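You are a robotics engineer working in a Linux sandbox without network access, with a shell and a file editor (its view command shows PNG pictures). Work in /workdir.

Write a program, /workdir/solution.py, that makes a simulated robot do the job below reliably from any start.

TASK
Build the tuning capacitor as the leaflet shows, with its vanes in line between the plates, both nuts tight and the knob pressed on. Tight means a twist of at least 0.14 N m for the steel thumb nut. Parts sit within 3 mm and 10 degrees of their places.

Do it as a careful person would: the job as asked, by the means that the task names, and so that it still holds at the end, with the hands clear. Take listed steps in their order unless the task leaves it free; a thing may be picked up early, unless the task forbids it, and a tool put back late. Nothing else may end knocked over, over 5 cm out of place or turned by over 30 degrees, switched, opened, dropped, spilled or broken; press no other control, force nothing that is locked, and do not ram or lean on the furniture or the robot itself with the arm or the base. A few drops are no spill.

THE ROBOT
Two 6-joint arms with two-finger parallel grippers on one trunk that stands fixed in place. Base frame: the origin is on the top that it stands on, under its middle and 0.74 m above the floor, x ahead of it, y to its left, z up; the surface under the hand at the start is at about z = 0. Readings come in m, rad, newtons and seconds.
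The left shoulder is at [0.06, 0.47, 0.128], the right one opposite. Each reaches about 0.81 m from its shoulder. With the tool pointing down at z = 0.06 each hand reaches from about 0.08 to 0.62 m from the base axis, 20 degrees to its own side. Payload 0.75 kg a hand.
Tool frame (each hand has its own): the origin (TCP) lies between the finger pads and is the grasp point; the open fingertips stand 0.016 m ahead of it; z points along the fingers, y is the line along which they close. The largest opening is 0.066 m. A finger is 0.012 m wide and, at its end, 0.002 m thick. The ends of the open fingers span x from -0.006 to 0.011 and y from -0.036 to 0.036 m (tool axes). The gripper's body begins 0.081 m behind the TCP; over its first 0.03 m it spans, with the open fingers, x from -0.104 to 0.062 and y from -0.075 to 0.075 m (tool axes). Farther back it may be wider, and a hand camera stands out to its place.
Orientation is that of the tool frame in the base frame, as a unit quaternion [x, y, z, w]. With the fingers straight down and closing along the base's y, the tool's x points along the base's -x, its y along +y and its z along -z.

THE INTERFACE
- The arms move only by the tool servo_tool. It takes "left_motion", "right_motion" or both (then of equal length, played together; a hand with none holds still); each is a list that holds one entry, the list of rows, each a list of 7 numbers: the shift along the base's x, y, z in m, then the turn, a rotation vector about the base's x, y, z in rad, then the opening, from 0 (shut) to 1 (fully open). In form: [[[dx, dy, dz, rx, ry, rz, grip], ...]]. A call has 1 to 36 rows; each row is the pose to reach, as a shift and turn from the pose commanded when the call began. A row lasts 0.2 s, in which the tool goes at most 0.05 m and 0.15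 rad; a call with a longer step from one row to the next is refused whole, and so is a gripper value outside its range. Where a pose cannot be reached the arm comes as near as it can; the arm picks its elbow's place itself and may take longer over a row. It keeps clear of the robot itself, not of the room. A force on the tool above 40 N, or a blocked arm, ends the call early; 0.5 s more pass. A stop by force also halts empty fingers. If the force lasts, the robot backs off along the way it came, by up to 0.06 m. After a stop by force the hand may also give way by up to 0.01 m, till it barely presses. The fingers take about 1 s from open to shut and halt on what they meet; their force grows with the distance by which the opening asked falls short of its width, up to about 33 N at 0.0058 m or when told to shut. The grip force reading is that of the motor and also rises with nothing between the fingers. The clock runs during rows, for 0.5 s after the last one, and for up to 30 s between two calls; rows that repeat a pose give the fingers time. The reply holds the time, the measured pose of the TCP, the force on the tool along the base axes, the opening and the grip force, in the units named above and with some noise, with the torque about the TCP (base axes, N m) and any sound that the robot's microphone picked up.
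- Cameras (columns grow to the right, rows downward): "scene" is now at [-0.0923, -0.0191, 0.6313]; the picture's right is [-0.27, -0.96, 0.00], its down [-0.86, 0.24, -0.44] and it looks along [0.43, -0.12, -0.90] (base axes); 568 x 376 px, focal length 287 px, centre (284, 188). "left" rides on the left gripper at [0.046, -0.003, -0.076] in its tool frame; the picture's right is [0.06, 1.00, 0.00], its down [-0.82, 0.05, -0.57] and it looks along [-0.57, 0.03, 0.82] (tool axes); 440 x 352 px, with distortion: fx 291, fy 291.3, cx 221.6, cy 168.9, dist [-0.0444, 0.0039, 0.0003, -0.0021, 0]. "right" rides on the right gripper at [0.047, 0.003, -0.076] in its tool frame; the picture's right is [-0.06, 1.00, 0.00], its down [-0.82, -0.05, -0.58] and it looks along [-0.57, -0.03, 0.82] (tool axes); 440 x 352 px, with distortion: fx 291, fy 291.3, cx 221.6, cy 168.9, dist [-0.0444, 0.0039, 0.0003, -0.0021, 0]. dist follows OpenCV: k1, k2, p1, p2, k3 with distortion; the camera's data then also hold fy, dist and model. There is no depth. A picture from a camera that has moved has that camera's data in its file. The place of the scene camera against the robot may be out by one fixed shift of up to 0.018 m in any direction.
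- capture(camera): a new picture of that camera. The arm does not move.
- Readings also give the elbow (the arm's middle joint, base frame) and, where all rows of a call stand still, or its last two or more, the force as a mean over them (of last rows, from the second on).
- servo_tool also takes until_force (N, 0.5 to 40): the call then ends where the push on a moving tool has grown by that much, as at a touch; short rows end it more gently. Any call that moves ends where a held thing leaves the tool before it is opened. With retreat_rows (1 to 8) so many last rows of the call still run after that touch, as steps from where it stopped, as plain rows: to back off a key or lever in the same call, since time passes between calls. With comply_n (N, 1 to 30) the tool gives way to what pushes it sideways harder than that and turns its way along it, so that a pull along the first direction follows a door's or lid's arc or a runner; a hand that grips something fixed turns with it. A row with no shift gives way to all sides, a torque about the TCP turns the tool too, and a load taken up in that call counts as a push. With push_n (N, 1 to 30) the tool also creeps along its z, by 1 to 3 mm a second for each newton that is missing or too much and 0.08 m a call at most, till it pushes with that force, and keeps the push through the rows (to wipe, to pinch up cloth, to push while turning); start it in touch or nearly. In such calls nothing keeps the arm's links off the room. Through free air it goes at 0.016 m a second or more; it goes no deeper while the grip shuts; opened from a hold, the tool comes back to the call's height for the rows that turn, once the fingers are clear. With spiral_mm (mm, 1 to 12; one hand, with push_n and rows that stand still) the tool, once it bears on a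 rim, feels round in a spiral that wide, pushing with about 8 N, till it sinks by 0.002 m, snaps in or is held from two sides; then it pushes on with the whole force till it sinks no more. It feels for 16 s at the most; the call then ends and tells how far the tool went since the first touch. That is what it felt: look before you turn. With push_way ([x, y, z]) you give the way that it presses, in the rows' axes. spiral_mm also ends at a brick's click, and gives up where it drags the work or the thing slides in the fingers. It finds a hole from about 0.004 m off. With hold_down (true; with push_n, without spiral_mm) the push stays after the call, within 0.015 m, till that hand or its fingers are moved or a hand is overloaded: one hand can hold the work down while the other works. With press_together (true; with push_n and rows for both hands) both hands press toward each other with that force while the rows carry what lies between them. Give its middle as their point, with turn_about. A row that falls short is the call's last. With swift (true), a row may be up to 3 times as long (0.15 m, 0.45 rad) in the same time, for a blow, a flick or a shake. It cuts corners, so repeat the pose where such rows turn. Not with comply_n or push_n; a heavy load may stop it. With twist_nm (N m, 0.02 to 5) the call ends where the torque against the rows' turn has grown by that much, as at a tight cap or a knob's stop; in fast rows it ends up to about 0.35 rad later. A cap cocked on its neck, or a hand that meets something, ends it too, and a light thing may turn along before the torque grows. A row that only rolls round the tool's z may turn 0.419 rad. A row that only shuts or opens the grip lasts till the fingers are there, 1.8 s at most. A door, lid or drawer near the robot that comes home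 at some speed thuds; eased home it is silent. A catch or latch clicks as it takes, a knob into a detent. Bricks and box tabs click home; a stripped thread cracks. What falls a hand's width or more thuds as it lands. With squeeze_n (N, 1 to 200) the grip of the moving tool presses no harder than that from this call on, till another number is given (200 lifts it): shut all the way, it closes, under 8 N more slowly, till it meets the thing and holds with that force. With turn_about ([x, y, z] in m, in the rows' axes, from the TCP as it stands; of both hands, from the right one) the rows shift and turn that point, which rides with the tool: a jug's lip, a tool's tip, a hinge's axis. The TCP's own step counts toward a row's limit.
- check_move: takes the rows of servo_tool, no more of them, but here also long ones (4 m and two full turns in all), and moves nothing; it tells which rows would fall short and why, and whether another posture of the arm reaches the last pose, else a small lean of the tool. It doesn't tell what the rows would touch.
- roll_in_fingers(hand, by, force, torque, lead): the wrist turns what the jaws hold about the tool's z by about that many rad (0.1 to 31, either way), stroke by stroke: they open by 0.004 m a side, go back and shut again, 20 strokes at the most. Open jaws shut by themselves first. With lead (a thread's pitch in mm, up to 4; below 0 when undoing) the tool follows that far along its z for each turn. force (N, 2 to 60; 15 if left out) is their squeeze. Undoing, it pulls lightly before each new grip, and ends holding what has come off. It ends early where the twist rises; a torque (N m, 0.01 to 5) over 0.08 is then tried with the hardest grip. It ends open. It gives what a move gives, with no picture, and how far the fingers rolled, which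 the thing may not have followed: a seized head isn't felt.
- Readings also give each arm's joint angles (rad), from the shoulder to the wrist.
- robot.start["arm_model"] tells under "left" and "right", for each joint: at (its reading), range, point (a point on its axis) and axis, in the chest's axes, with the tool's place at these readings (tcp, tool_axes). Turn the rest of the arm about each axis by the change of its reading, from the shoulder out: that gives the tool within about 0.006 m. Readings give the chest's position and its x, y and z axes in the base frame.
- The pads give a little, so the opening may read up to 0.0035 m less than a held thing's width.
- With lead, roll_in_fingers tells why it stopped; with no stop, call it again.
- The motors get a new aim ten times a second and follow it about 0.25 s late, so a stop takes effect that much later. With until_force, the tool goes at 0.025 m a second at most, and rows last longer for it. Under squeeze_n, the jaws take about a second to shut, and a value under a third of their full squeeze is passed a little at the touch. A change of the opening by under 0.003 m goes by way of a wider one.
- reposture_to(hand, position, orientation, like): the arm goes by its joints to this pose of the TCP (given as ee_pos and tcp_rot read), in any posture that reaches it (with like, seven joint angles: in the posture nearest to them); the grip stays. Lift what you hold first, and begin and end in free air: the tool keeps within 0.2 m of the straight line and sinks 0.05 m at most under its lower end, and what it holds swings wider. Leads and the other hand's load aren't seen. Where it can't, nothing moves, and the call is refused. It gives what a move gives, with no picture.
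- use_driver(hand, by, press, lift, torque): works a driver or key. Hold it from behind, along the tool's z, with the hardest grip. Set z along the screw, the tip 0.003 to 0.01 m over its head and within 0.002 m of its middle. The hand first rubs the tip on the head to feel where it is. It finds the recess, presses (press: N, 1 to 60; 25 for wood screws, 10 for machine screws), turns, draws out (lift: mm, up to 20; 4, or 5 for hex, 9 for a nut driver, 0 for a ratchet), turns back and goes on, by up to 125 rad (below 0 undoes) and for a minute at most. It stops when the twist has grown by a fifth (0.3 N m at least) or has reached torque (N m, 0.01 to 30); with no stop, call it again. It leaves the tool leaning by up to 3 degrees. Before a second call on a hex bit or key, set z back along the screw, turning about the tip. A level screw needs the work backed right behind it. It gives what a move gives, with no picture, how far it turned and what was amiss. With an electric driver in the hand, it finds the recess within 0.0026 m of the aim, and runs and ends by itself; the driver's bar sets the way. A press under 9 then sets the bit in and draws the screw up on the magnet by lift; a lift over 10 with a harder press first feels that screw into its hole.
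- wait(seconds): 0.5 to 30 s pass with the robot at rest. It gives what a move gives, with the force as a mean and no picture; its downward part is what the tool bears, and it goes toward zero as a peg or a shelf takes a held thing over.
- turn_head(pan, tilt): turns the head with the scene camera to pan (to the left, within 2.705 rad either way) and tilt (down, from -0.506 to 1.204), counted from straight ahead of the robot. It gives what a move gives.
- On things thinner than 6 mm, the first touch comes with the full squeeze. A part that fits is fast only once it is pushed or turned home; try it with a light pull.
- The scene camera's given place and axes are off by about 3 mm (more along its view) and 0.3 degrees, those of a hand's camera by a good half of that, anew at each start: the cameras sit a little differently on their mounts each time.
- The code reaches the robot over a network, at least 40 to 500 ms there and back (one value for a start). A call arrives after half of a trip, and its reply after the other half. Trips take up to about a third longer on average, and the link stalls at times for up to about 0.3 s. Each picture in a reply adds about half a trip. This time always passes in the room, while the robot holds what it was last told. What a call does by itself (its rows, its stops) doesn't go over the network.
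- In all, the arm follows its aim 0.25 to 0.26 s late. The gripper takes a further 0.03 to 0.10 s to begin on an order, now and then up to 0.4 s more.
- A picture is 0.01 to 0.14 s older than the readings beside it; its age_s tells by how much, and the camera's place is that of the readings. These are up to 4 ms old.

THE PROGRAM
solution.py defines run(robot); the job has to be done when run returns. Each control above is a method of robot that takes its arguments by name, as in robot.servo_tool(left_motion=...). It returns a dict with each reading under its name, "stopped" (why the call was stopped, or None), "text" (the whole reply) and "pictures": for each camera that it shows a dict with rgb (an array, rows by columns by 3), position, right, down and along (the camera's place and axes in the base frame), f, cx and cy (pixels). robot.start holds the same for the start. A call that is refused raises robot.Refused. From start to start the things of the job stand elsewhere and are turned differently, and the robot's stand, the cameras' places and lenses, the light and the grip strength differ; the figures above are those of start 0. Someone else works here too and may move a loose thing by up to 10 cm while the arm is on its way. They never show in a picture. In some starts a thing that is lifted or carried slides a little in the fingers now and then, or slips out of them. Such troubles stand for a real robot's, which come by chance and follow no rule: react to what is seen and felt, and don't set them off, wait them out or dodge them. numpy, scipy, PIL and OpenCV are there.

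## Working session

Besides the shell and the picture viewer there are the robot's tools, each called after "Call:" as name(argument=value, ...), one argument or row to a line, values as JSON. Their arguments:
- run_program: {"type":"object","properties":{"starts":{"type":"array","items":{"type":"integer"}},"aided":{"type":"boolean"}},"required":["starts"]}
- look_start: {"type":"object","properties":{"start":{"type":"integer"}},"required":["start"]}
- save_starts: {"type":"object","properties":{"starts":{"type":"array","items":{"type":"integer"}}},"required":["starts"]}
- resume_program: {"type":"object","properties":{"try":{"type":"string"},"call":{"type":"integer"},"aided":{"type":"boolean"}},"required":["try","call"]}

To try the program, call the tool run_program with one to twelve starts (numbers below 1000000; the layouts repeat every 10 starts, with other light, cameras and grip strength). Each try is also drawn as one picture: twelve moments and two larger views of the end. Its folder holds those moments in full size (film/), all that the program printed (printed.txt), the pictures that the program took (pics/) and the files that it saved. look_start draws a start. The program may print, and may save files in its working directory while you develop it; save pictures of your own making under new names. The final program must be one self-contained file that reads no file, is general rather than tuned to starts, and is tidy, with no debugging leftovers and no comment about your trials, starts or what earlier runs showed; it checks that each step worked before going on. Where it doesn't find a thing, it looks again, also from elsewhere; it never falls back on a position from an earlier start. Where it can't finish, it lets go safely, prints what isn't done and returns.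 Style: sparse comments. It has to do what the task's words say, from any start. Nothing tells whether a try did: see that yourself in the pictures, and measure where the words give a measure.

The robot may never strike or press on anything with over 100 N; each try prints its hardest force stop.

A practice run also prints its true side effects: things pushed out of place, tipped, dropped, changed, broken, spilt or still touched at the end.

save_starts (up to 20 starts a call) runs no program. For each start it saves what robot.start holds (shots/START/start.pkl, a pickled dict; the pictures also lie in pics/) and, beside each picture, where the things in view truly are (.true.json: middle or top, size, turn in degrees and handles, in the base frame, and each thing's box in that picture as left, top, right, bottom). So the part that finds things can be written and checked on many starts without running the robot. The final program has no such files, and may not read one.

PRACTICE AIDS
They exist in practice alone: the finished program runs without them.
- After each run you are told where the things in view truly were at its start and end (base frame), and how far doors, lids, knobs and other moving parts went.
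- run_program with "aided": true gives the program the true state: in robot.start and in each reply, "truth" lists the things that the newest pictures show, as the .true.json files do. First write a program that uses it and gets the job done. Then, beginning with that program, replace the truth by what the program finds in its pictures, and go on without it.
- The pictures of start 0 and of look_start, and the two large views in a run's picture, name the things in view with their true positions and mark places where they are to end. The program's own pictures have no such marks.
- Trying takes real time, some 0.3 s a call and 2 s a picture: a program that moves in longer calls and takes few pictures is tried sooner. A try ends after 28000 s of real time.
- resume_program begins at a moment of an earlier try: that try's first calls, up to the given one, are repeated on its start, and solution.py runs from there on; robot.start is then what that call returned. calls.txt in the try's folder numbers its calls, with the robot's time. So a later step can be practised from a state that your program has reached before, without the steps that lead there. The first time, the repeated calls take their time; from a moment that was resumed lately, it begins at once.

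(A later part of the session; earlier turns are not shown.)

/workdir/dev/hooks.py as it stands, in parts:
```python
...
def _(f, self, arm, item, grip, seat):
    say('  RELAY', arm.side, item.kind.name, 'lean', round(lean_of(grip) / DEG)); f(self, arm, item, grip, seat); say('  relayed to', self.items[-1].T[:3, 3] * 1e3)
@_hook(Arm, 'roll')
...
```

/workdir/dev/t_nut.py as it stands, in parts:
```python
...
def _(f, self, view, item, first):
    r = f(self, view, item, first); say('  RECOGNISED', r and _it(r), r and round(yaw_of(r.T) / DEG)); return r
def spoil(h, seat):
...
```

Call:
run_program(
  starts=[20,21,22,23,24,25,26,27],
  aided=true,
)

```text
start 20: the program ran to its end; ended at 361 s after 151 calls; force stops 0; side effects: none; picture: runs/023_start20/film.png
truly, at the start (base frame, m): square shaft middle [0.329, -0.192, 0.068], turned -90.0 degrees; fixed plate middle [0.099, 0.144, 0.02], turned -90.0 degrees; brass sleeve middle [0.373, -0.145, 0.016], turned 88.0 degrees; brass sleeve middle [0.197, -0.206, 0.016], turned 6.0 degrees; fixed plate middle [0.179, 0.144, 0.02], turned -90.0 degrees; brass sleeve middle [0.238, 0.047, 0.016], turned -110.0 degrees; brass sleeve middle [0.04, -0.229, 0.007], turned -177.0 degrees; fixed plate middle [0.259, 0.144, 0.02], turned -90.0 degrees; brass sleeve middle [0.291, 0.027, 0.016], turned 149.0 degrees; brass sleeve middle [0.131, -0.217, 0.016], turned -119.0 degrees; fixed plate middle [0.339, 0.144, 0.02], turned -90.0 degrees; brass sleeve middle [0.23, -0.394, 0.007], turned -46.0 degrees; brass sleeve middle [-0.002, -0.282, 0.007], turned -113.0 degrees; copper vane middle [0.109, -0.302, 0.017], turned -90.0 degrees; copper vane middle [0.197, -0.302, 0.017], turned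 -90.0 degrees; copper vane middle [0.285, -0.302, 0.017], turned -90.0 degrees
truly, at the end (base frame, m): square shaft middle [0.329, -0.192, 0.068], turned -90.0 degrees; fixed plate middle [0.099, 0.144, 0.02], turned -90.0 degrees; brass sleeve middle [0.373, -0.145, 0.016], turned 88.0 degrees; brass sleeve middle [0.197, -0.206, 0.016], turned 6.0 degrees; fixed plate middle [0.179, 0.144, 0.02], turned -90.0 degrees; brass sleeve middle [0.238, 0.047, 0.016], turned -110.0 degrees; brass sleeve middle [0.04, -0.229, 0.007], turned -177.0 degrees; fixed plate middle [0.259, 0.144, 0.02], turned -90.0 degrees; brass sleeve middle [0.291, 0.027, 0.016], turned 149.0 degrees; brass sleeve middle [0.131, -0.217, 0.016], turned -119.0 degrees; fixed plate middle [0.339, 0.144, 0.02], turned -90.0 degrees; brass sleeve middle [0.23, -0.394, 0.007], turned -46.0 degrees; brass sleeve middle [-0.002, -0.282, 0.007], turned -113.0 degrees; copper vane middle [0.109, -0.302, 0.017], turned -90.0 degrees; copper vane middle [0.197, -0.302, 0.017], turned -90.0 degrees; copper vane middle [0.285, -0.302, 0.017], turned -90.0 degrees
1 2.3 4.8]
[148 352s]    jaws 30.4 force 0.1
PLAN DONE
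[151 360s] scene v33 
[151 360s] survey v33 plate(96,139,26,1.00) plate(255,139,22,1.00) plate(175,139,24,1.00) plate(335,138,22,1.00) end plate(335,-68,19,1.00) vane(93,-304,9,1.00) vane(180,-305,9,1.00) vane(268,-305,9,1.00) knob(98,-121,9,0.96) shaft(332,-199,9,0.90) sleeve(376,-149,9,0.90) sleeve(295,23,9,0.90) sleeve(231,-397,0,0.90) sleeve(242,43,9,0.90) sleeve(200,-209,9,0.90) sleeve(133,-220,9,0.90) sleeve(42,-230,0,0.90) sleeve(0,-284,0,0.90) nut(99,3,8,1.00) nut(266,-203,8,0.95)
[151 360s] truth shaft(329,-192,68|-90,0) plate(99,144,20|-90,0) sleeve(373,-145,16|88,0) sleeve(197,-206,16|6,0) plate(179,144,20|-90,0) sleeve(238,47,16|-110,0) sleeve(40,-229,7|-177,0) plate(259,144,20|-90,0) sleeve(291,27,16|149,0) sleeve(131,-217,16|-119,0) plate(339,144,20|-90,0) sleeve(230,-394,7|-46,0) sleeve(-2,-282,7|-113,0) vane(109,-302,17|-90,0) vane(197,-302,17|-90,0) vane(285,-302,17|-90,0)
real 718.4398365020752 cpu 139.525751276
----------------------------------------------------------------------------------------------------------------------------------------------------------------------------------------------------------------------------------------------------------------------------------------------------------------------------------------------------------------------------------------------------------------------------------------------------------------------------------------------------------------------------------------------------------------------------------------------------------------------------------------------------------------------------------------------------------------------------------------------------------------------------------------------------------------------------------------------------------------------------------------------------------------------------------------------------------------------------------------------------------------------------------------------------------------------------------------------------------------------------------------------------------------------------------------------------------------------------------------------------------------------------------------------------------------------------------------------------------------------------------------------------------------------------------------------------------------------------------------------------------------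--------------------------------------------

start 21: the program ran to its end; ended at 530 s after 245 calls; force stops 0; side effects: none; picture: runs/023_start21/film.png
truly, at the start (base frame, m): square shaft middle [0.329, -0.192, 0.068], turned -90.0 degrees; fixed plate middle [0.099, 0.144, 0.02], turned -90.0 degrees; brass sleeve middle [0.305, -0.232, 0.016], turned -112.0 degrees; brass sleeve middle [0.244, -0.384, 0.007], turned 177.0 degrees; fixed plate middle [0.179, 0.144, 0.02], turned -90.0 degrees; brass sleeve middle [0.039, -0.293, 0.007], turned 155.0 degrees; brass sleeve middle [0.103, -0.233, 0.016], turned 119.0 degrees; fixed plate middle [0.259, 0.144, 0.02], turned -90.0 degrees; brass sleeve middle [0.121, -0.196, 0.016], turned -170.0 degrees; brass sleeve middle [0.07, -0.19, 0.016], turned -59.0 degrees; fixed plate middle [0.339, 0.144, 0.02], turned -90.0 degrees; brass sleeve middle [0.394, -0.326, 0.006], turned -83.0 degrees; brass sleeve middle [0.36, -0.163, 0.016], turned 39.0 degrees; copper vane middle [0.109, -0.302, 0.017], turned -90.0 degrees; copper vane middle [0.197, -0.302, 0.017], turned -90.0 degrees; copper vane middle [0.285, -0.302, 0.017], turned -90.0 degrees
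truly, at the end (base frame, m): square shaft middle [0.329, -0.192, 0.068], turned -90.0 degrees; fixed plate middle [0.099, 0.144, 0.02], turned -90.0 degrees; brass sleeve middle [0.305, -0.232, 0.016], turned -112.0 degrees; brass sleeve middle [0.244, -0.384, 0.007], turned 177.0 degrees; fixed plate middle [0.179, 0.144, 0.02], turned -90.0 degrees; brass sleeve middle [0.039, -0.293, 0.007], turned 155.0 degrees; brass sleeve middle [0.103, -0.233, 0.016], turned 119.0 degrees; fixed plate middle [0.259, 0.144, 0.02], turned -90.0 degrees; brass sleeve middle [0.121, -0.196, 0.016], turned -170.0 degrees; brass sleeve middle [0.07, -0.19, 0.016], turned -59.0 degrees; fixed plate middle [0.339, 0.144, 0.02], turned -90.0 degrees; brass sleeve middle [0.394, -0.326, 0.006], turned -83.0 degrees; brass sleeve middle [0.36, -0.163, 0.016], turned 39.0 degrees; copper vane middle [0.109, -0.302, 0.017], turned -90.0 degrees; copper vane middle [0.197, -0.302, 0.017], turned -90.0 degrees; copper vane middle [0.285, -0.302, 0.017], turned -90.0 degrees
242 522s]    jaws 29.9 force 0.0
PLAN DONE
[245 530s] scene v50 
[245 530s] survey v50 plate(97,141,25,1.00) plate(177,142,23,1.00) plate(257,142,23,1.00) plate(336,142,22,1.00) end plate(337,-64,19,1.00) vane(97,-303,8,1.00) vane(185,-303,9,1.00) vane(272,-302,9,1.00) knob(102,-120,9,0.99) shaft(337,-196,9,0.90) sleeve(399,-326,0,0.90) sleeve(366,-164,9,0.90) sleeve(312,-233,9,0.90) sleeve(250,-385,0,0.90) sleeve(127,-197,9,0.90) sleeve(109,-234,9,0.90) sleeve(76,-191,9,0.90) sleeve(45,-294,0,0.90) nut(101,5,8,1.00) nut(270,-195,8,0.92)
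[245 530s] truth shaft(329,-192,68|-90,0) plate(99,144,20|-90,0) sleeve(305,-232,16|-112,0) sleeve(244,-384,7|177,0) plate(179,144,20|-90,0) sleeve(39,-293,7|155,0) sleeve(103,-233,16|119,0) plate(259,144,20|-90,0) sleeve(121,-196,16|-170,0) sleeve(70,-190,16|-59,0) plate(339,144,20|-90,0) sleeve(394,-326,6|-83,90) sleeve(360,-163,16|39,0) vane(109,-302,17|-90,0) vane(197,-302,17|-90,0) vane(285,-302,17|-90,0)
real 1088.575378894806 cpu 261.560283504
------------------------------------------------------------------------------------------------------------------------------------------------------------------------------------------------------------------------------------------------------------------------------------------------------------------------------------------------------------------------------------------------------------------------------------------------------------------------------------------------------------------------------------------------------------------------------------------------------------------------------------------------------------------------------------------------------------------------------------------------------------------------------------------------------------------------------------------------------------------------------------------------------------------------------------------------------------------------------------------------------------------------------------------------------------------------------------------------------------------------------------------------------------------------------------------------------------------------------------------------------------------------------------------------------------------------------------------------------------------------------------------------------------------------------------------------------------------------------------------------------------------------------------------------------------

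start 22: the program ran to its end; ended at 486 s after 199 calls; force stops 0; side effects: none; picture: runs/023_start22/film.png
truly, at the start (base frame, m): square shaft middle [0.329, -0.192, 0.068], turned -90.0 degrees; fixed plate middle [0.099, 0.144, 0.02], turned -90.0 degrees; brass sleeve middle [0.045, -0.208, 0.007], turned -85.0 degrees; brass sleeve middle [0.025, -0.252, 0.007], turned 171.0 degrees; fixed plate middle [0.179, 0.144, 0.02], turned -90.0 degrees; brass sleeve middle [-0.018, -0.205, 0.007], turned -175.0 degrees; brass sleeve middle [0.045, -0.287, 0.007], turned 61.0 degrees; fixed plate middle [0.259, 0.144, 0.02], turned -90.0 degrees; brass sleeve middle [0.087, -0.167, 0.016], turned -137.0 degrees; brass sleeve middle [0.293, 0.028, 0.016], turned -16.0 degrees; fixed plate middle [0.339, 0.144, 0.02], turned -90.0 degrees; brass sleeve middle [-0.037, -0.294, 0.007], turned 71.0 degrees; brass sleeve middle [0.351, -0.331, 0.016], turned 120.0 degrees; copper vane middle [0.109, -0.302, 0.017], turned -90.0 degrees; copper vane middle [0.197, -0.302, 0.017], turned -90.0 degrees; copper vane middle [0.285, -0.302, 0.017], turned -90.0 degrees
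truly, at the end (base frame, m): square shaft middle [0.329, -0.192, 0.068], turned -90.0 degrees; fixed plate middle [0.099, 0.144, 0.02], turned -90.0 degrees; brass sleeve middle [0.045, -0.208, 0.007], turned -85.0 degrees; brass sleeve middle [0.025, -0.252, 0.007], turned 171.0 degrees; fixed plate middle [0.179, 0.144, 0.02], turned -90.0 degrees; brass sleeve middle [-0.018, -0.205, 0.007], turned -175.0 degrees; brass sleeve middle [0.045, -0.287, 0.007], turned 61.0 degrees; fixed plate middle [0.259, 0.144, 0.02], turned -90.0 degrees; brass sleeve middle [0.293, 0.028, 0.016], turned -16.0 degrees; fixed plate middle [0.339, 0.144, 0.02], turned -90.0 degrees; brass sleeve middle [-0.037, -0.294, 0.007], turned 71.0 degrees; brass sleeve middle [0.351, -0.331, 0.016], turned 120.0 degrees; copper vane middle [0.109, -0.302, 0.017], turned -90.0 degrees; copper vane middle [0.197, -0.302, 0.017], turned -90.0 degrees; copper vane middle [0.285, -0.302, 0.017], turned -90.0 degrees; white end plate middle [0.322, -0.064, 0.022], turned -90.0 degrees
8s]    jaws 31.3 force 0.1
PLAN DONE
[199 485s] scene v46 
[199 485s] survey v46 plate(95,138,25,1.00) plate(255,137,24,1.00) plate(175,137,25,1.00) plate(335,136,21,1.00) end plate(334,-70,19,1.00) vane(90,-307,9,1.00) vane(266,-308,8,1.00) vane(178,-307,8,0.99) knob(97,-124,8,0.98) shaft(330,-203,9,0.90) sleeve(351,-338,9,0.90) sleeve(297,21,9,0.90) sleeve(89,-172,9,0.90) sleeve(45,-292,0,0.90) sleeve(46,-213,0,0.90) sleeve(25,-256,0,0.90) sleeve(-17,-209,0,0.90) sleeve(-37,-298,0,0.90) nut(98,1,8,1.00) nut(263,-216,8,0.95) nut(457,-512,0,0.85)
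[199 485s] truth shaft(329,-192,68|-90,0) plate(99,144,20|-90,0) sleeve(45,-208,7|-85,0) sleeve(25,-252,7|171,0) plate(179,144,20|-90,0) sleeve(-18,-205,7|-175,0) sleeve(45,-287,7|61,0) plate(259,144,20|-90,0) sleeve(293,28,16|-16,0) plate(339,144,20|-90,0) sleeve(-37,-294,7|71,0) sleeve(351,-331,16|120,0) vane(109,-302,17|-90,0) vane(197,-302,17|-90,0) vane(285,-302,17|-90,0) plate(322,-64,22|-90,0)
real 1028.4819371700287 cpu 254.872381314
------------------------------------------------------------------------------------------------------------------------------------------------------------------------------------------------------------------------------------------------------------------------------------------------------------------------------------------------------------------------------------------------------------------------------------------------------------------------------------------------------------------------------------------------------------------------------------------------------------------------------------------------------------------------------------------------------------------------------------------------------------------------------------------------------------------------------------------------------------------------------------------------------------------------------------------------------------------------------------------------------------------------------------------------------------------------------------------------------------------------------------------------------------------------------------------------------------------------------------------------------------------------------------------------------------------------------------------------------------------------------------------------------------------------------------------------------------------------------------------------------------------------------------------------------------

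start 23: the program ran to its end; ended at 597 s after 235 calls; force stops 0; side effects: none; picture: runs/023_start23/film.png
truly, at the start (base frame, m): square shaft middle [0.329, -0.192, 0.068], turned -90.0 degrees; fixed plate middle [0.099, 0.144, 0.02], turned -90.0 degrees; fixed plate middle [0.179, 0.144, 0.02], turned -90.0 degrees; brass sleeve middle [0.372, -0.155, 0.016], turned 138.0 degrees; fixed plate middle [0.259, 0.144, 0.02], turned -90.0 degrees; fixed plate middle [0.339, 0.144, 0.02], turned -90.0 degrees; brass sleeve middle [0.378, -0.249, 0.016], turned 103.0 degrees; copper vane middle [0.109, -0.302, 0.017], turned -90.0 degrees; copper vane middle [0.197, -0.302, 0.017], turned -90.0 degrees; copper vane middle [0.285, -0.302, 0.017], turned -90.0 degrees; white end plate middle [0.322, -0.064, 0.022], turned -90.0 degrees; steel thumb nut middle [0.104, -0.006, 0.016], turned 177.0 degrees; steel thumb nut middle [0.095, -0.054, 0.016], turned -90.0 degrees; tuning knob middle [0.095, -0.119, 0.021], turned -90.0 degrees; orange t-shirt middle [0.278, 0.398, 0.051], its own corners (two of the hem, then the upper outer ends) [[0.279, 0.484, 0.001], [0.25, 0.446, 0.002], [0.187, 0.32, 0.001], [0.207, 0.464, 0.001]], the middle of its top edge [0.241, 0.344, 0.077], 11% lying open; green t-shirt middle [0.329, -0.518, 0.042], its own corners (two of the hem, then the upper outer ends) [[0.293, -0.397, 0.002], [0.195, -0.551, 0.011], [0.266, -0.576, 0.011], [0.343, -0.464, 0.001]], the middle of its top edge [0.277, -0.623, 0.008], 12% lying open
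truly, at the end (base frame, m): square shaft middle [0.329, -0.192, 0.068], turned -90.0 degrees; fixed plate middle [0.099, 0.144, 0.02], turned -90.0 degrees; brass sleeve middle [0.237, -0.384, 0.007], turned -133.0 degrees; fixed plate middle [0.179, 0.144, 0.02], turned -90.0 degrees; brass sleeve middle [0.372, -0.155, 0.016], turned 138.0 degrees; fixed plate middle [0.259, 0.144, 0.02], turned -90.0 degrees; brass sleeve middle [0.108, -0.211, 0.016], turned -135.0 degrees; fixed plate middle [0.339, 0.144, 0.02], turned -90.0 degrees; brass sleeve middle [0.378, -0.249, 0.016], turned 103.0 degrees; copper vane middle [0.109, -0.302, 0.017], turned -90.0 degrees; copper vane middle [0.197, -0.302, 0.017], turned -90.0 degrees; copper vane middle [0.285, -0.302, 0.017], turned -90.0 degrees; white end plate middle [0.322, -0.064, 0.022], turned -90.0 degrees; steel thumb nut middle [0.104, -0.006, 0.016], turned 177.0 degrees; steel thumb nut middle [0.281, -0.211, 0.016], turned 112.0 degrees; tuning knob middle [0.095, -0.119, 0.021], turned -90.0 degrees
.3 0.7 4.9]
[232 588s]    jaws 30.6 force 0.1
PLAN DONE
[235 596s] scene v56 
[235 596s] survey v56 plate(96,143,23,1.00) plate(175,143,23,1.00) plate(255,142,23,1.00) plate(335,142,22,1.00) end plate(335,-64,19,1.00) vane(93,-301,9,1.00) vane(180,-302,9,1.00) vane(269,-302,9,1.00) knob(99,-118,8,1.00) shaft(332,-197,9,0.90) sleeve(382,-251,9,0.90) sleeve(373,-155,9,0.90) sleeve(327,-221,9,0.90) sleeve(237,-383,0,0.90) sleeve(176,41,9,0.90) sleeve(110,-209,9,0.90) sleeve(19,-181,0,0.90) sleeve(-26,100,0,0.90) nut(108,-5,8,1.00) nut(283,-211,8,0.89)
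[235 596s] truth shaft(329,-192,68|-90,0) plate(99,144,20|-90,0) sleeve(237,-384,7|-133,0) plate(179,144,20|-90,0) sleeve(372,-155,16|138,0) plate(259,144,20|-90,0) sleeve(108,-211,16|-135,0) plate(339,144,20|-90,0) sleeve(16,-182,7|-66,0) vane(109,-302,17|-90,0) vane(197,-302,17|-90,0) vane(285,-302,17|-90,0) plate(322,-64,22|-90,0) nut(104,-6,16|177,0) nut(281,-211,16|112,0) knob(95,-119,21|-90,0)
real 1226.156441450119 cpu 285.252741802
------------------------------------------------------------------------------------------------------------------------------------------------------------------------------------------------------------------------------------------------------------------------------------------------------------------------------------------------------------------------------------------------------------------------------------------------------------------------------------------------------------------------------------------------------------------------------------------------------------------------------------------------------------------------------------------------------------------------------------------------------------------------------------------------------------------------------------------------------------------------------------------------------------------------------------------------------------------------------------------------------------------------------------------------------------------------------------------------------------------------------------------------------------------------------------------------------------------------------------------------------------------------------------------------------------------------------------------------------------------------------------------------------------------------------------------------------------------------------------------------------------------------------------------------------------

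start 24: the program ran to its end; ended at 465 s after 185 calls; force stops 0; side effects: none; picture: runs/023_start24/film.png
truly, at the start (base frame, m): square shaft middle [0.329, -0.192, 0.068], turned -90.0 degrees; fixed plate middle [0.099, 0.144, 0.02], turned -90.0 degrees; brass sleeve middle [0.187, -0.439, 0.007], turned -146.0 degrees; brass sleeve middle [0.049, -0.219, 0.007], turned -91.0 degrees; fixed plate middle [0.179, 0.144, 0.02], turned -90.0 degrees; brass sleeve middle [0.341, -0.255, 0.016], turned -33.0 degrees; brass sleeve middle [0.357, -0.341, 0.016], turned 109.0 degrees; fixed plate middle [0.259, 0.144, 0.02], turned -90.0 degrees; brass sleeve middle [0.396, -0.307, 0.007], turned 150.0 degrees; brass sleeve middle [0.028, -0.304, 0.007], turned 96.0 degrees; fixed plate middle [0.339, 0.144, 0.02], turned -90.0 degrees; brass sleeve middle [-0.02, -0.124, 0.007], turned -61.0 degrees; brass sleeve middle [0.04, -0.247, 0.007], turned 174.0 degrees; copper vane middle [0.109, -0.302, 0.017], turned -90.0 degrees; copper vane middle [0.197, -0.302, 0.017], turned -90.0 degrees; copper vane middle [0.285, -0.302, 0.017], turned -90.0 degrees
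truly, at the end (base frame, m): square shaft middle [0.329, -0.192, 0.068], turned -90.0 degrees; fixed plate middle [0.099, 0.144, 0.02], turned -90.0 degrees; brass sleeve middle [0.187, -0.439, 0.007], turned -146.0 degrees; brass sleeve middle [0.049, -0.219, 0.007], turned -91.0 degrees; fixed plate middle [0.179, 0.144, 0.02], turned -90.0 degrees; brass sleeve middle [0.341, -0.255, 0.016], turned -33.0 degrees; brass sleeve middle [0.357, -0.341, 0.016], turned 109.0 degrees; fixed plate middle [0.259, 0.144, 0.02], turned -90.0 degrees; brass sleeve middle [0.396, -0.307, 0.007], turned 150.0 degrees; brass sleeve middle [0.028, -0.304, 0.007], turned 96.0 degrees; fixed plate middle [0.339, 0.144, 0.02], turned -90.0 degrees; brass sleeve middle [-0.02, -0.124, 0.007], turned -61.0 degrees; brass sleeve middle [0.04, -0.247, 0.007], turned 174.0 degrees; copper vane middle [0.109, -0.302, 0.017], turned -90.0 degrees; copper vane middle [0.197, -0.302, 0.017], turned -90.0 degrees; copper vane middle [0.285, -0.302, 0.017], turned -90.0 degrees
.2]
[182 456s]    jaws 30.7 force 0.1
PLAN DONE
[185 464s] scene v45 
[185 464s] survey v45 plate(85,144,25,1.00) plate(165,144,24,1.00) plate(244,143,23,1.00) plate(324,143,22,1.00) end plate(324,-63,19,1.00) vane(83,-299,9,1.00) vane(170,-299,8,1.00) vane(257,-300,9,1.00) knob(89,-117,9,0.98) shaft(322,-194,9,0.90) sleeve(386,-305,0,0.90) sleeve(348,-340,9,0.90) sleeve(333,-252,9,0.90) sleeve(178,-436,0,0.90) sleeve(43,-216,0,0.90) sleeve(33,-244,0,0.90) sleeve(21,-301,0,0.90) sleeve(-25,-123,0,0.90) nut(103,17,8,1.00) nut(266,-214,8,0.86)
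[185 464s] truth shaft(329,-192,68|-90,0) plate(99,144,20|-90,0) sleeve(187,-439,7|-146,0) sleeve(49,-219,7|-91,90) plate(179,144,20|-90,0) sleeve(341,-255,16|-33,0) sleeve(357,-341,16|109,0) plate(259,144,20|-90,0) sleeve(396,-307,7|150,0) sleeve(28,-304,7|96,0) plate(339,144,20|-90,0) sleeve(-20,-124,7|-61,0) sleeve(40,-247,7|174,0) vane(109,-302,17|-90,0) vane(197,-302,17|-90,0) vane(285,-302,17|-90,0)
real 1007.4085988998413 cpu 243.838503186
------------------------------------------------------------------------------------------------------------------------------------------------------------------------------------------------------------------------------------------------------------------------------------------------------------------------------------------------------------------------------------------------------------------------------------------------------------------------------------------------------------------------------------------------------------------------------------------------------------------------------------------------------------------------------------------------------------------------------------------------------------------------------------------------------------------------------------------------------------------------------------------------------------------------------------------------------------------------------------------------------------------------------------------------------------------------------------------------------------------------------------------------------------------------------------------------------------------------------------------------------------------------------------------------------------------------------------------------------------------------------------------------------------------------------------------------------------------------------------------------------------------------------------------------------------

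start 25: the program ran to its end; ended at 542 s after 247 calls; force stops 0; side effects: none; picture: runs/023_start25/film.png
truly, at the start (base frame, m): square shaft middle [0.329, -0.192, 0.068], turned -90.0 degrees; fixed plate middle [0.099, 0.144, 0.02], turned -90.0 degrees; fixed plate middle [0.179, 0.144, 0.02], turned -90.0 degrees; brass sleeve middle [0.388, -0.327, 0.007], turned 171.0 degrees; fixed plate middle [0.259, 0.144, 0.02], turned -90.0 degrees; brass sleeve middle [0.294, -0.218, 0.016], turned 42.0 degrees; fixed plate middle [0.339, 0.144, 0.02], turned -90.0 degrees; brass sleeve middle [0.302, -0.154, 0.016], turned -25.0 degrees; copper vane middle [0.109, -0.302, 0.017], turned -90.0 degrees; copper vane middle [0.197, -0.302, 0.017], turned -90.0 degrees; copper vane middle [0.285, -0.302, 0.017], turned -90.0 degrees; white end plate middle [0.322, -0.064, 0.022], turned -90.0 degrees; steel thumb nut middle [0.095, 0.006, 0.016], turned -90.0 degrees; steel thumb nut middle [0.095, -0.054, 0.016], turned -90.0 degrees; tuning knob middle [0.103, -0.127, 0.021], turned 84.0 degrees; orange t-shirt middle [0.278, 0.398, 0.051], its own corners (two of the hem, then the upper outer ends) [[0.279, 0.484, 0.001], [0.25, 0.446, 0.002], [0.187, 0.32, 0.001], [0.207, 0.464, 0.001]], the middle of its top edge [0.241, 0.344, 0.077], 11% lying open
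truly, at the end (base frame, m): square shaft middle [0.329, -0.192, 0.068], turned -90.0 degrees; fixed plate middle [0.099, 0.144, 0.02], turned -90.0 degrees; fixed plate middle [0.179, 0.144, 0.02], turned -90.0 degrees; brass sleeve middle [0.388, -0.327, 0.007], turned 171.0 degrees; fixed plate middle [0.259, 0.144, 0.02], turned -90.0 degrees; fixed plate middle [0.339, 0.144, 0.02], turned -90.0 degrees; brass sleeve middle [0.137, -0.182, 0.016], turned 133.0 degrees; copper vane middle [0.109, -0.302, 0.017], turned -90.0 degrees; copper vane middle [0.197, -0.302, 0.017], turned -90.0 degrees; copper vane middle [0.285, -0.302, 0.017], turned -90.0 degrees; white end plate middle [0.322, -0.064, 0.022], turned -90.0 degrees; steel thumb nut middle [0.095, 0.006, 0.016], turned -90.0 degrees; steel thumb nut middle [0.251, -0.226, 0.016], turned 68.0 degrees; tuning knob middle [0.103, -0.127, 0.021], turned 84.0 degrees; orange t-shirt middle [0.278, 0.398, 0.051], its own corners (two of the hem, then the upper outer ends) [[0.279, 0.484, 0.001], [0.25, 0.446, 0.002], [0.187, 0.32, 0.001], [0.207, 0.464, 0.001]], the middle of its top edge [0.241, 0.344, 0.077], 11% lying open; green t-shirt middle [0.329, -0.518, 0.042], its own corners (two of the hem, then the upper outer ends) [[0.293, -0.397, 0.002], [0.195, -0.551, 0.011], [0.266, -0.576, 0.011], [0.343, -0.464, 0.001]], the middle of its top edge [0.277, -0.623, 0.008], 12% lying open
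07  0.44 -3.69  1.16 -0.44] F [1.2 2.7 6. ]
[244 534s]    jaws 30.4 force 0.0
PLAN DONE
[247 542s] scene v50 
[247 542s] survey v50 plate(92,145,25,1.00) plate(252,147,23,1.00) plate(171,145,25,1.00) plate(331,147,23,1.00) end plate(334,-59,19,1.00) vane(94,-298,8,1.00) vane(181,-298,9,1.00) vane(270,-298,9,1.00) knob(106,-124,9,0.96) shaft(332,-192,9,0.90) sleeve(387,-319,9,0.90) sleeve(307,-149,9,0.90) sleeve(299,-214,9,0.90) sleeve(140,-177,9,0.90) sleeve(45,-269,0,0.90) sleeve(43,-235,0,0.90) sleeve(1,-292,0,0.90) sleeve(0,-89,0,0.90) nut(97,8,8,1.00) plate(338,-59,21,0.86)
[247 542s] truth shaft(329,-192,68|-90,0) plate(99,144,20|-90,0) plate(179,144,20|-90,0) plate(259,144,20|-90,0) sleeve(41,-272,7|-90,90) sleeve(294,-218,16|42,0) plate(339,144,20|-90,0) sleeve(302,-154,16|-25,0) vane(109,-302,17|-90,0) vane(197,-302,17|-90,0) vane(285,-302,17|-90,0) plate(322,-64,22|-90,0) nut(95,6,16|-90,0) nut(251,-226,16|68,0) knob(103,-127,21|84,0)
real 1098.277014017105 cpu 250.681881915
---------------------------------------------------------------------------------------------------------------------------------------------------------------------------------------------------------------------------------------------------------------------------------------------------------------------------------------------------------------------------------------------------------------------------------------------------------------------------------------------------------------------------------------------------------------------------------------------------------------------------------------------------------------------------------------------------------------------------------------------------------------------------------------------------------------------------------------------------------------------------------------------------------------------------------------------------------------------------------------------------------------------------------------------------------------------------------------------------------------------------------------------------------------------------------------------------------------------------------------------------------------------------------------------------------------------------------------------------------------------------------------------------------------------------------------------------------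---------------------------------------------------------------------------------------------------

start 26: the program ran to its end; ended at 488 s after 199 calls; force stops 0; side effects: none; picture: runs/023_start26/film.png
truly, at the start (base frame, m): square shaft middle [0.329, -0.192, 0.068], turned -90.0 degrees; fixed plate middle [0.099, 0.144, 0.02], turned -90.0 degrees; brass sleeve middle [0.362, -0.167, 0.016], turned -97.0 degrees; brass sleeve middle [0.155, -0.195, 0.016], turned 67.0 degrees; fixed plate middle [0.179, 0.144, 0.02], turned -90.0 degrees; brass sleeve middle [0.4, -0.239, 0.007], turned -94.0 degrees; brass sleeve middle [0.277, -0.216, 0.016], turned 79.0 degrees; fixed plate middle [0.259, 0.144, 0.02], turned -90.0 degrees; brass sleeve middle [0.376, -0.321, 0.016], turned 87.0 degrees; brass sleeve middle [0.339, -0.315, 0.016], turned -54.0 degrees; fixed plate middle [0.339, 0.144, 0.02], turned -90.0 degrees; brass sleeve middle [0.094, 0.044, 0.016], turned -151.0 degrees; brass sleeve middle [0.047, -0.142, 0.007], turned 101.0 degrees; copper vane middle [0.109, -0.302, 0.017], turned -90.0 degrees; copper vane middle [0.197, -0.302, 0.017], turned -90.0 degrees; copper vane middle [0.285, -0.302, 0.017], turned -90.0 degrees
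truly, at the end (base frame, m): square shaft middle [0.329, -0.192, 0.068], turned -90.0 degrees; fixed plate middle [0.1, 0.144, 0.02], turned -90.0 degrees; brass sleeve middle [0.362, -0.167, 0.016], turned -97.0 degrees; brass sleeve middle [0.155, -0.195, 0.016], turned 67.0 degrees; fixed plate middle [0.18, 0.144, 0.02], turned -90.0 degrees; brass sleeve middle [0.4, -0.239, 0.007], turned -94.0 degrees; brass sleeve middle [0.277, -0.216, 0.016], turned 79.0 degrees; fixed plate middle [0.26, 0.144, 0.02], turned -90.0 degrees; brass sleeve middle [0.376, -0.321, 0.016], turned 87.0 degrees; brass sleeve middle [0.339, -0.315, 0.016], turned -54.0 degrees; fixed plate middle [0.34, 0.144, 0.02], turned -90.0 degrees; brass sleeve middle [0.094, 0.044, 0.016], turned -151.0 degrees; brass sleeve middle [0.047, -0.142, 0.007], turned 101.0 degrees; copper vane middle [0.109, -0.302, 0.017], turned -90.0 degrees; copper vane middle [0.197, -0.302, 0.017], turned -90.0 degrees; copper vane middle [0.285, -0.302, 0.017], turned -90.0 degrees
]
[196 480s]    jaws 31.5 force 0.1
PLAN DONE
[199 487s] scene v50 
[199 487s] survey v50 plate(97,142,25,1.00) plate(256,141,23,1.00) plate(177,142,23,1.00) plate(336,141,21,1.00) end plate(336,-65,19,1.00) vane(95,-302,8,1.00) vane(182,-302,9,1.00) vane(270,-302,9,1.00) knob(100,-119,8,1.00) shaft(334,-197,9,0.90) sleeve(405,-240,0,0.90) sleeve(380,-322,9,0.90) sleeve(367,-168,9,0.90) sleeve(344,-317,9,0.90) sleeve(281,-216,9,0.90) sleeve(160,-195,9,0.90) sleeve(100,43,9,0.90) sleeve(51,-142,0,0.90) nut(100,5,8,1.00) nut(339,-256,8,0.86)
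[199 487s] truth shaft(329,-192,68|-90,0) plate(100,144,20|-90,0) sleeve(362,-167,16|-97,0) sleeve(155,-195,16|67,0) plate(180,144,20|-90,0) sleeve(400,-239,7|-94,90) sleeve(277,-216,16|79,0) plate(260,144,20|-90,0) sleeve(376,-321,16|87,0) sleeve(339,-315,16|-54,0) plate(340,144,20|-90,0) sleeve(94,44,16|-151,0) sleeve(47,-142,7|101,0) vane(109,-302,17|-90,0) vane(197,-302,17|-90,0) vane(285,-302,17|-90,0)
real 1049.7251846790314 cpu 236.802139708
------------------------------------------------------------------------------------------------------------------------------------------------------------------------------------------------------------------------------------------------------------------------------------------------------------------------------------------------------------------------------------------------------------------------------------------------------------------------------------------------------------------------------------------------------------------------------------------------------------------------------------------------------------------------------------------------------------------------------------------------------------------------------------------------------------------------------------------------------------------------------------------------------------------------------------------------------------------------------------------------------------------------------------------------------------------------------------------------------------------------------------------------------------------------------------------------------------------------------------------------------------------------------------------------------------------------------------------------------------------------------------------------------------------------------------------------------------------------------------------------------------------------------------------------------------

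start 27: the program ran to its end; ended at 685 s after 282 calls; force stops 0; side effects: none; picture: runs/023_start27/film.png
truly, at the start (base frame, m): square shaft middle [0.329, -0.192, 0.068], turned -90.0 degrees; fixed plate middle [0.099, 0.144, 0.02], turned -90.0 degrees; brass sleeve middle [0.314, 0.026, 0.016], turned 162.0 degrees; fixed plate middle [0.179, 0.144, 0.02], turned -90.0 degrees; brass sleeve middle [0.396, -0.036, 0.006], turned -79.0 degrees; brass sleeve middle [0.237, -0.196, 0.016], turned 99.0 degrees; fixed plate middle [0.259, 0.144, 0.02], turned -90.0 degrees; brass sleeve middle [0.274, -0.173, 0.016], turned -30.0 degrees; brass sleeve middle [0.231, -0.443, 0.007], turned 78.0 degrees; fixed plate middle [0.339, 0.144, 0.02], turned -90.0 degrees; brass sleeve middle [0.336, -0.281, 0.016], turned -21.0 degrees; copper vane middle [0.109, -0.302, 0.017], turned -90.0 degrees; copper vane middle [0.197, -0.302, 0.017], turned -90.0 degrees; copper vane middle [0.285, -0.302, 0.017], turned -90.0 degrees; white end plate middle [0.322, -0.064, 0.022], turned -90.0 degrees; steel thumb nut middle [0.105, 0.013, 0.016], turned 157.0 degrees
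truly, at the end (base frame, m): square shaft middle [0.329, -0.192, 0.068], turned -90.0 degrees; fixed plate middle [0.099, 0.144, 0.02], turned -90.0 degrees; brass sleeve middle [0.314, 0.026, 0.016], turned 162.0 degrees; brass sleeve middle [0.125, -0.233, 0.016], turned -96.0 degrees; fixed plate middle [0.179, 0.144, 0.02], turned -90.0 degrees; brass sleeve middle [0.396, -0.036, 0.006], turned -79.0 degrees; brass sleeve middle [0.237, -0.196, 0.016], turned 99.0 degrees; fixed plate middle [0.259, 0.144, 0.02], turned -90.0 degrees; brass sleeve middle [0.274, -0.173, 0.016], turned -30.0 degrees; brass sleeve middle [0.231, -0.443, 0.007], turned 78.0 degrees; fixed plate middle [0.339, 0.144, 0.02], turned -90.0 degrees; brass sleeve middle [0.336, -0.281, 0.016], turned -21.0 degrees; brass sleeve middle [0.042, -0.101, 0.007], turned -45.0 degrees; copper vane middle [0.109, -0.302, 0.017], turned -90.0 degrees; copper vane middle [0.197, -0.302, 0.017], turned -90.0 degrees; copper vane middle [0.285, -0.302, 0.017], turned -90.0 degrees
s 30.8 force 0.0
PLAN DONE
[282 684s] scene v61 
[282 684s] survey v61 plate(94,143,25,1.00) plate(174,142,24,1.00) plate(254,143,23,1.00) plate(336,143,19,1.00) plate(339,-64,22,0.86) end plate(335,-64,19,1.00) vane(92,-301,9,1.00) vane(181,-302,9,0.98) vane(269,-303,8,0.95) knob(98,-118,9,0.96) shaft(333,-197,9,0.90) sleeve(401,-37,0,0.90) sleeve(341,-283,9,0.90) sleeve(317,25,9,0.90) sleeve(278,-173,9,0.90) sleeve(233,-445,0,0.90) sleeve(240,-195,9,0.90) sleeve(128,-233,9,0.90) sleeve(46,-100,0,0.90) nut(98,-53,8,1.00) nut(230,-244,8,0.94)
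[282 684s] truth shaft(329,-192,68|-90,0) plate(99,144,20|-90,0) sleeve(314,26,16|162,0) sleeve(125,-233,16|-96,0) plate(179,144,20|-90,0) sleeve(396,-36,6|-79,90) sleeve(237,-196,16|99,0) plate(259,144,20|-90,0) sleeve(274,-173,16|-30,0) sleeve(231,-443,7|78,0) plate(339,144,20|-90,0) sleeve(336,-281,16|-21,0) sleeve(42,-101,7|-45,0) vane(109,-302,17|-90,0) vane(197,-302,17|-90,0) vane(285,-302,17|-90,0)
real 1348.487825870514 cpu 363.485829578
------------------------------------------------------------------------------------------------------------------------------------------------------------------------------------------------------------------------------------------------------------------------------------------------------------------------------------------------------------------------------------------------------------------------------------------------------------------------------------------------------------------------------------------------------------------------------------------------------------------------------------------------------------------------------------------------------------------------------------------------------------------------------------------------------------------------------------------------------------------------------------------------------------------------------------------------------------------------------------------------------------------------------------------------------------------------------------------------------------------------------------------------------------------------------------------------------------------------------------------------------------------------------------------------------------------------------------------------------------------------------------------------------------------------------------------------------------------------------------------------------------------------------------------------------------
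```

```bash
cd /workdir; for s in 20 21 22 23 24 25 26 27; do echo "== $s"; grep -E "RECOGN|RELAY|relayed|NOTE|PICKED|  grasp|!!|Trouble|Stuck|Error|^[a-z]|STEP" runs/023_start$s/printed.txt | grep -v "^real" | sed -E 's/^\[[0-9]+ //; s/ +/ /g' | cut -c1-70 | awk '{printf "%s | ", $0} END {print ""}' | sed 's/RECOGNISED/REC/g; s/relayed to/->/g; s/[0-9]*s\] //g'; done
```

```text
== 20
REC nut(99,-55,7,0.90) 0 | grasp right fake nut(99,-55,7,0.90) yaw -45 lean 0 | RELAY right fake nut lean 0 | -> [ 267.69 -202.64 9. ] | REC nut(266,-203,7,0.97) 0 | grasp right fake nut(266,-203,7,0.97) yaw 15 lean 45 | RELAY right fake nut lean 45 |  say(' RELAY', arm.side, item.kind.name, 'lean', round(lean_of(grip) / |  raise Trouble(f'there is no room to set the {seat.kind.name} down') | <run_path>.Trouble: there is no room to set the nut down | STEP 18 nut | REC nut(267,-203,7,1.00) 0 | grasp right nut(267,-203,7,1.00) yaw -45 lean 0 | PICKED nut | 
== 21
REC nut(101,-53,7,0.97) 0 | grasp right fake nut(101,-53,7,0.97) yaw -45 lean 0 | RELAY right fake nut lean 0 | -> [ 270.25 -214.99 9. ] | REC nut(270,-215,7,1.00) 0 | grasp right fake nut(270,-215,7,1.00) yaw -180 lean -35 | RELAY right fake nut lean -35 | -> [ 183.27 -216.76 9. ] | REC lying nut(174,-210,8,0.83) 150 | grasp right fake lying nut(174,-210,8,0.83) yaw -30 lean -35 | RELAY right fake lying nut lean -35 | -> [ 270.25 -199.99 9. ] | NOTE SPOILT? | STEP 18 nut | REC upturned nut(265,-198,7,1.00) 0 | grasp right upturned nut(265,-198,7,1.00) yaw 15 lean 45 | RELAY right upturned nut lean 45 | -> [ 168.29 -201.73 9. ] | confirm v39 0.46 z 11.6 None NOTE unconfirmed | REC lying nut(166,-199,8,0.57) -28 | grasp right lying nut(166,-199,8,0.57) yaw -28 lean -35 | RELAY right lying nut lean -35 | -> [ 270.25 -199.99 9. ] | REC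 nut(267,-197,7,0.98) 0 | grasp right nut(267,-197,7,0.98) yaw -60 lean 0 | PICKED nut | 
== 22
REC nut(94,-47,7,1.00) 0 | grasp right fake nut(94,-47,7,1.00) yaw 15 lean 0 | RELAY right fake nut lean 0 | -> [ 269.14 -219.55 9. ] | REC nut(267,-219,8,0.98) 0 | grasp right fake nut(267,-219,8,0.98) yaw -180 lean -35 | RELAY right fake nut lean -35 | -> [ 151.61 -207.03 9. ] | STEP 18 nut | REC lying nut(142,-200,8,0.85) 135 | grasp right lying nut(142,-200,8,0.85) yaw 135 lean -22 | RELAY right lying nut lean -22 | -> [ 269.14 -219.55 9. ] | REC nut(263,-217,7,0.98) 0 | grasp right nut(263,-217,7,0.98) yaw -45 lean 0 | PICKED nut | 
== 23
REC nut(99,-52,8,0.98) 0 | grasp right fake nut(99,-52,8,0.98) yaw -45 lean 0 | RELAY right fake nut lean 0 | -> [ 282.3 -199.25 9. ] | REC nut(281,-198,7,0.98) 0 | grasp right fake nut(281,-198,7,0.98) yaw 165 lean -22 | RELAY right fake nut lean -22 | -> [327.27 44.25 9. ] | REC lying nut(329,35,8,0.73) -90 | grasp left fake lying nut(329,35,8,0.73) yaw 90 lean -22 | RELAY left fake lying nut lean -22 |  say(' RELAY', arm.side, item.kind.name, 'lean', round(lean_of(grip) / |  raise Trouble(f'there is no room to set the {seat.kind.name} down') | <run_path>.Trouble: there is no room to set the nut down | STEP 18 nut | NOTE seek nut [195.44 -64.13] | NOTE seek nut [142.3 1.75] | NOTE seek nut [ 142.3 -130.25] | NOTE seek nut [262.3 1.75] | REC lying nut(331,36,8,0.78) -88 | grasp left lying nut(331,36,8,0.78) yaw -88 lean 0 | RELAY left lying nut lean 0 | -> [327.32 37.25 9. ] | REC lying nut(329,37,8,0.67) -92 | grasp right lying nut(329,37,8,0.67) yaw -92 lean -35 | RELAY right lying nut lean -35 | -> [ 282.3 -214.25 9. ] | REC nut(282,-212,7,0.98) 0 | grasp right nut(282,-212,7,0.98) yaw 165 lean 0 | PICKED nut | 
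== 24
REC nut(86,-39,7,0.97) 0 | grasp right fake nut(86,-39,7,0.97) yaw 120 lean 0 | RELAY right fake nut lean 0 | -> [ 257.57 -212.69 9. ] | REC nut(257,-214,7,1.00) 0 | grasp right fake nut(257,-214,7,1.00) yaw -180 lean -35 | RELAY right fake nut lean -35 | -> [ 194.19 -211.78 9. ] | REC lying nut(202,-213,8,0.70) -15 | grasp right fake lying nut(202,-213,8,0.70) yaw -15 lean 45 | NOTE grasp failed | NOTE SPOILT? | STEP 18 nut | NOTE seek nut [184.96 -62.7 ] | NOTE seek nut [ 132.57 -128.69] | REC lying nut(202,-213,8,0.79) -15 | grasp right lying nut(202,-213,8,0.79) yaw -15 lean -22 | RELAY right lying nut lean -22 | -> [ 272.57 -212.69 9. ] | REC nut(267,-214,7,1.00) 0 | grasp right nut(267,-214,7,1.00) yaw 150 lean 0 | PICKED nut | 
== 25
REC nut(98,-50,7,0.97) 0 | grasp right fake nut(98,-50,7,0.97) yaw 30 lean 0 | RELAY right fake nut lean 0 | -> [ 255.06 -210.23 9. ] | REC nut(254,-209,8,0.98) 0 | grasp right fake nut(254,-209,8,0.98) yaw 180 lean -35 | RELAY right fake nut lean -35 | -> [315.05 48.27 9. ] | REC lying nut(314,42,8,0.85) -91 | grasp left fake lying nut(314,42,8,0.85) yaw 89 lean -22 | RELAY left fake lying nut lean -22 | -> [ 120.06 -225.23 9. ] | NOTE SPOILT? | STEP 18 nut | REC upturned nut(117,-219,8,1.00) 0 | grasp right upturned nut(117,-219,8,1.00) yaw -30 lean -35 | RELAY right upturned nut lean -35 | -> [ 206.67 -209.33 9. ] | confirm v39 0.50 z 6.8 None NOTE unconfirmed | REC lying nut(208,-206,9,0.74) 165 | grasp right lying nut(208,-206,9,0.74) yaw -15 lean 45 | RELAY right lying nut lean 45 | -> [ 255.06 -225.23 9. ] | REC nut(253,-221,8,1.00) 0 | grasp right nut(253,-221,8,1.00) yaw 135 lean 0 | PICKED nut | 
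== 26
REC nut(100,-54,8,0.98) 0 | grasp right fake nut(100,-54,8,0.98) yaw -45 lean 0 | RELAY right fake nut lean 0 | -> [ 119.2 -200.19 9. ] | REC nut(120,-199,7,1.00) 0 | grasp right fake nut(120,-199,7,1.00) yaw -30 lean -35 | RELAY right fake nut lean -35 | -> [329.19 43.31 9. ] | REC lying nut(327,37,8,0.71) -91 | grasp left fake lying nut(327,37,8,0.71) yaw 89 lean -22 | RELAY left fake lying nut lean -22 |  say(' RELAY', arm.side, item.kind.name, 'lean', round(lean_of(grip) / |  raise Trouble(f'there is no room to set the {seat.kind.name} down') | <run_path>.Trouble: there is no room to set the nut down | STEP 18 nut | NOTE seek nut [196.83 -64.73] | NOTE seek nut [144.2 0.81] | NOTE seek nut [ 144.2 -131.19] | NOTE seek nut [264.2 0.81] | REC lying nut(328,34,8,0.75) -91 | grasp right lying nut(328,34,8,0.75) yaw -91 lean -35 | RELAY right lying nut lean -35 | -> [ 344.2 -260.19 9. ] | REC nut(338,-259,7,1.00) 0 | grasp right nut(338,-259,7,1.00) yaw -60 lean 0 | PICKED nut | 
== 27
REC nut(109,13,8,0.90) 0 | grasp right fake nut(109,13,8,0.90) yaw 15 lean 0 | NOTE grasp failed | REC nut(92,-22,7,0.97) 0 | grasp right fake nut(92,-22,7,0.97) yaw 120 lean 0 | RELAY right fake nut lean 0 | -> [ 327.43 -244.32 9. ] | REC nut(326,-245,8,0.94) 0 | grasp right fake nut(326,-245,8,0.94) yaw 165 lean -35 | RELAY right fake nut lean -35 | -> [ 149.92 -201.78 9. ] | REC lying nut(140,-197,8,0.80) 134 | grasp right fake lying nut(140,-197,8,0.80) yaw -46 lean -35 | RELAY right fake lying nut lean -35 | -> [ 342.43 -244.32 9. ] | NOTE SPOILT? | STEP 17 nut | REC upturned nut(339,-243,8,0.99) 0 | grasp right upturned nut(339,-243,8,0.99) yaw 0 lean 45 | NOTE grasp failed | NOTE seek nut [ 342.43 -244.32] | REC upturned nut(339,-243,8,0.95) 0 | grasp right upturned nut(339,-243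,8,0.95) yaw -180 lean -35 | RELAY right upturned nut lean -35 | -> [ 149.91 -201.8 9. ] | REC lying nut(146,-197,8,0.82) -46 | grasp right lying nut(146,-197,8,0.82) yaw -46 lean -35 | RELAY right lying nut lean -35 | -> [ 237.43 -244.32 9. ] | REC nut(228,-243,7,1.00) 0 | grasp right nut(228,-243,7,1.00) yaw 105 lean 0 | PICKED nut | 
```

```bash
cd /workdir; grep -A9 "grasp right fake lying nut" runs/023_start24/printed.txt | cut -c1-170 | head -14; echo; grep -A9 "grasp right upturned nut(339,-243,8,0.99" runs/023_start27/printed.txt | cut -c1-170; echo; grep -A7 "grasp right fake nut(109" runs/023_start27/printed.txt | cut -c1-170; echo;  grep -A32 "grasp right upturned" runs/023_start21/printed.txt | cut -c1-170
```

```text
[112 264s]   grasp right fake lying nut(202,-213,8,0.70) yaw -15 lean 45
[116 275s]   refine v28 0.00 n0 [ 202.6  -213.22    8.76] by [0. 0. 0. 0. 0. 0.]
[116 275s] NOTE grasp failed
[117 276s]    jaws 34.7 force 0.0
[120 283s] scene v29 
[120 283s] survey v29 plate(85,144,25,1.00) plate(165,144,24,1.00) plate(245,143,23,1.00) plate(324,143,22,1.00) end plate(324,-63,19,1.00) vane(83,-299,9,1.00) vane(170,
[120 283s] truth shaft(329,-192,68|-90,0) plate(99,144,20|-90,0) sleeve(187,-439,7|-146,0) sleeve(49,-219,7|-91,90) plate(179,144,20|-90,0) sleeve(341,-255,16|-33,0) slee
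[120 283s] NOTE SPOILT?
[120 283s] STEP 18 nut
[121 283s] scene v30 

[170 406s]   grasp right upturned nut(339,-243,8,0.99) yaw 0 lean 45
[173 411s]   refine v39 0.00 n0 [ 339.2  -243.1     8.23] by [ 0.  0.  0.  0. -0. -0.]
[173 411s] NOTE grasp failed
[174 412s]    jaws 65.5 force 0.1
[177 418s] scene v40 
[177 418s] survey v40 plate(94,143,25,1.00) plate(174,142,24,1.00) plate(253,142,24,1.00) plate(336,143,19,1.00) end plate(335,-64,19,1.00) vane(181,-302,9,0.99) vane(92,
[177 418s] truth shaft(329,-192,68|-90,0) plate(99,144,20|-90,0) sleeve(314,26,16|162,0) sleeve(125,-233,16|-96,0) plate(179,144,20|-90,0) sleeve(396,-36,6|-79,90) sleeve
[178 418s] scene v41 
[178 418s] survey v41 plate(94,143,25,1.00) plate(174,142,24,1.00) plate(254,143,23,1.00) plate(336,143,19,1.00) end plate(335,-64,19,1.00) vane(92,-301,9,0.98) vane(181,
[178 418s] truth shaft(329,-192,68|-90,0) plate(99,144,20|-90,0) sleeve(314,26,16|162,0) sleeve(125,-233,16|-96,0) plate(179,144,20|-90,0) sleeve(396,-36,6|-79,90) sleeve

[38 99s]   grasp right fake nut(109,13,8,0.90) yaw 15 lean 0
[41 104s]   refine v16 0.87 n63 [109.89  13.52   7.39] by [ 0.27 -0.1  -0.63  0.02 -0.12  0.  ]
[43 105s]   refine v17 0.00 n63 [109.89  13.52   7.39] by [ 0.  0.  0.  0. -0. -0.]
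[43 105s] NOTE grasp failed
[44 107s]    jaws 35.0 force 0.2
[46 113s]    move z 257.5 miss [-0.14 -0.88  7.45 11.29  1.83  0.38] F [ 1.2  2.1 -8.5]
[47 113s] scene v18 
[47 113s] survey v18 plate(94,143,25,1.00) plate(174,142,24,1.00) plate(254,143,23,1.00) plate(336,143,19,1.00) end plate(335,-64,19,1.00) vane(92,-301,9,1.00) vane(181,-

[139 333s]   grasp right upturned nut(265,-198,7,1.00) yaw 15 lean 45
[142 339s]   refine v34 0.67 n33 [ 265.83 -200.71    7.52] by [-0.03 -2.51 -0.01 -0.1  -0.04 -0.  ]
[144 342s]   refine v35 0.80 n77 [ 265.01 -200.63    8.18] by [-0.82  0.08  0.66 -0.04 -1.37 -0.  ]
[145 343s]    settle n=0 miss 0.69 dz -1.2
[146 345s]    settle n=0 miss 0.74 dz -1.0
[147 346s]    jaws 19.2 force 30.9
[148 346s]   held v36 0.70 w19.2 at [ 7.18  0.07 19.05] by [-0.18  0.07  0.08  2.05 -1.74 -2.06] in foot [  66.68 -134.42   -0.68]
[149 349s]   RELAY right upturned nut lean 45
[184 377s]    settle n=0 miss 0.87 dz 0.1
[185 379s]    move z 32.6 miss [0.32 0.04 1.7  1.46 3.42 6.53] F [-0.8  2.   8.9]
[186 380s]    jaws 31.3 force 0.0
[187 382s]   relayed to [ 168.29 -201.73    9.  ]
[189 388s] scene v37 
[189 388s] survey v37 plate(97,141,25,1.00) plate(177,142,23,1.00) plate(256,142,23,1.00) plate(336,141,22,1.00) end plate(337,-64,19,1.00) vane(97,-303,8,1.00) vane(185,
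[189 388s] truth shaft(329,-192,68|-90,0) plate(99,144,20|-90,0) sleeve(305,-232,16|-112,0) sleeve(244,-384,7|177,0) plate(179,144,20|-90,0) sleeve(39,-293,7|155,0) sleev
[193 422s]   sighted v38 lying nut(165,-200,8,0.61)
[196 425s]   confirm v39 0.59 z 5.1 lying nut(166,-199,8,0.57) tilt 0.1 
[196 425s]   confirm v39 0.46 z 11.6 None NOTE unconfirmed
[196 425s]   RECOGNISED lying nut(166,-199,8,0.57) -28
[196 425s]   approach v39 right [ 164.06 -197.84    8.95] ('lying nut', np.float32(0.57), array([ 166.14, -199.99,    8.37]), -28)
[197 425s]   grasp right lying nut(166,-199,8,0.57) yaw -28 lean -35
[200 433s]   refine v40 0.70 n92 [ 164.29 -199.92    7.42] by [-1.67 -0.82 -0.95  0.01  0.01 -8.06]
[202 434s]   refine v41 0.69 n95 [ 164.61 -200.06    7.69] by [ 0.36  0.03  0.27 -0.01  0.18  0.23]
[203 436s]    settle n=0 miss 0.58 dz -1.0
[204 438s]    settle n=0 miss 0.31 dz -0.9
[205 439s]    jaws 19.5 force 31.6
[206 439s]   held v42 0.57 w19.5 at [-2.71 -0.38 21.67] by [ 0.11 -0.38  0.15  0.27 -0.2  -1.22] in foot [ -33.63 -135.05   -1.52]
[207 441s]   RELAY right lying nut lean -35
[211 450s]    settle n=0 miss 1.35 dz 0.3
[212 452s]    move z 30.6 miss [-0.29  0.17  1.1   3.51  2.07  0.92] F [1.1 2.5 5.6]
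[213 453s]    jaws 31.8 force 0.0
[214 456s]   relayed to [ 270.25 -199.99    9.  ]
[216 461s] scene v43 
```

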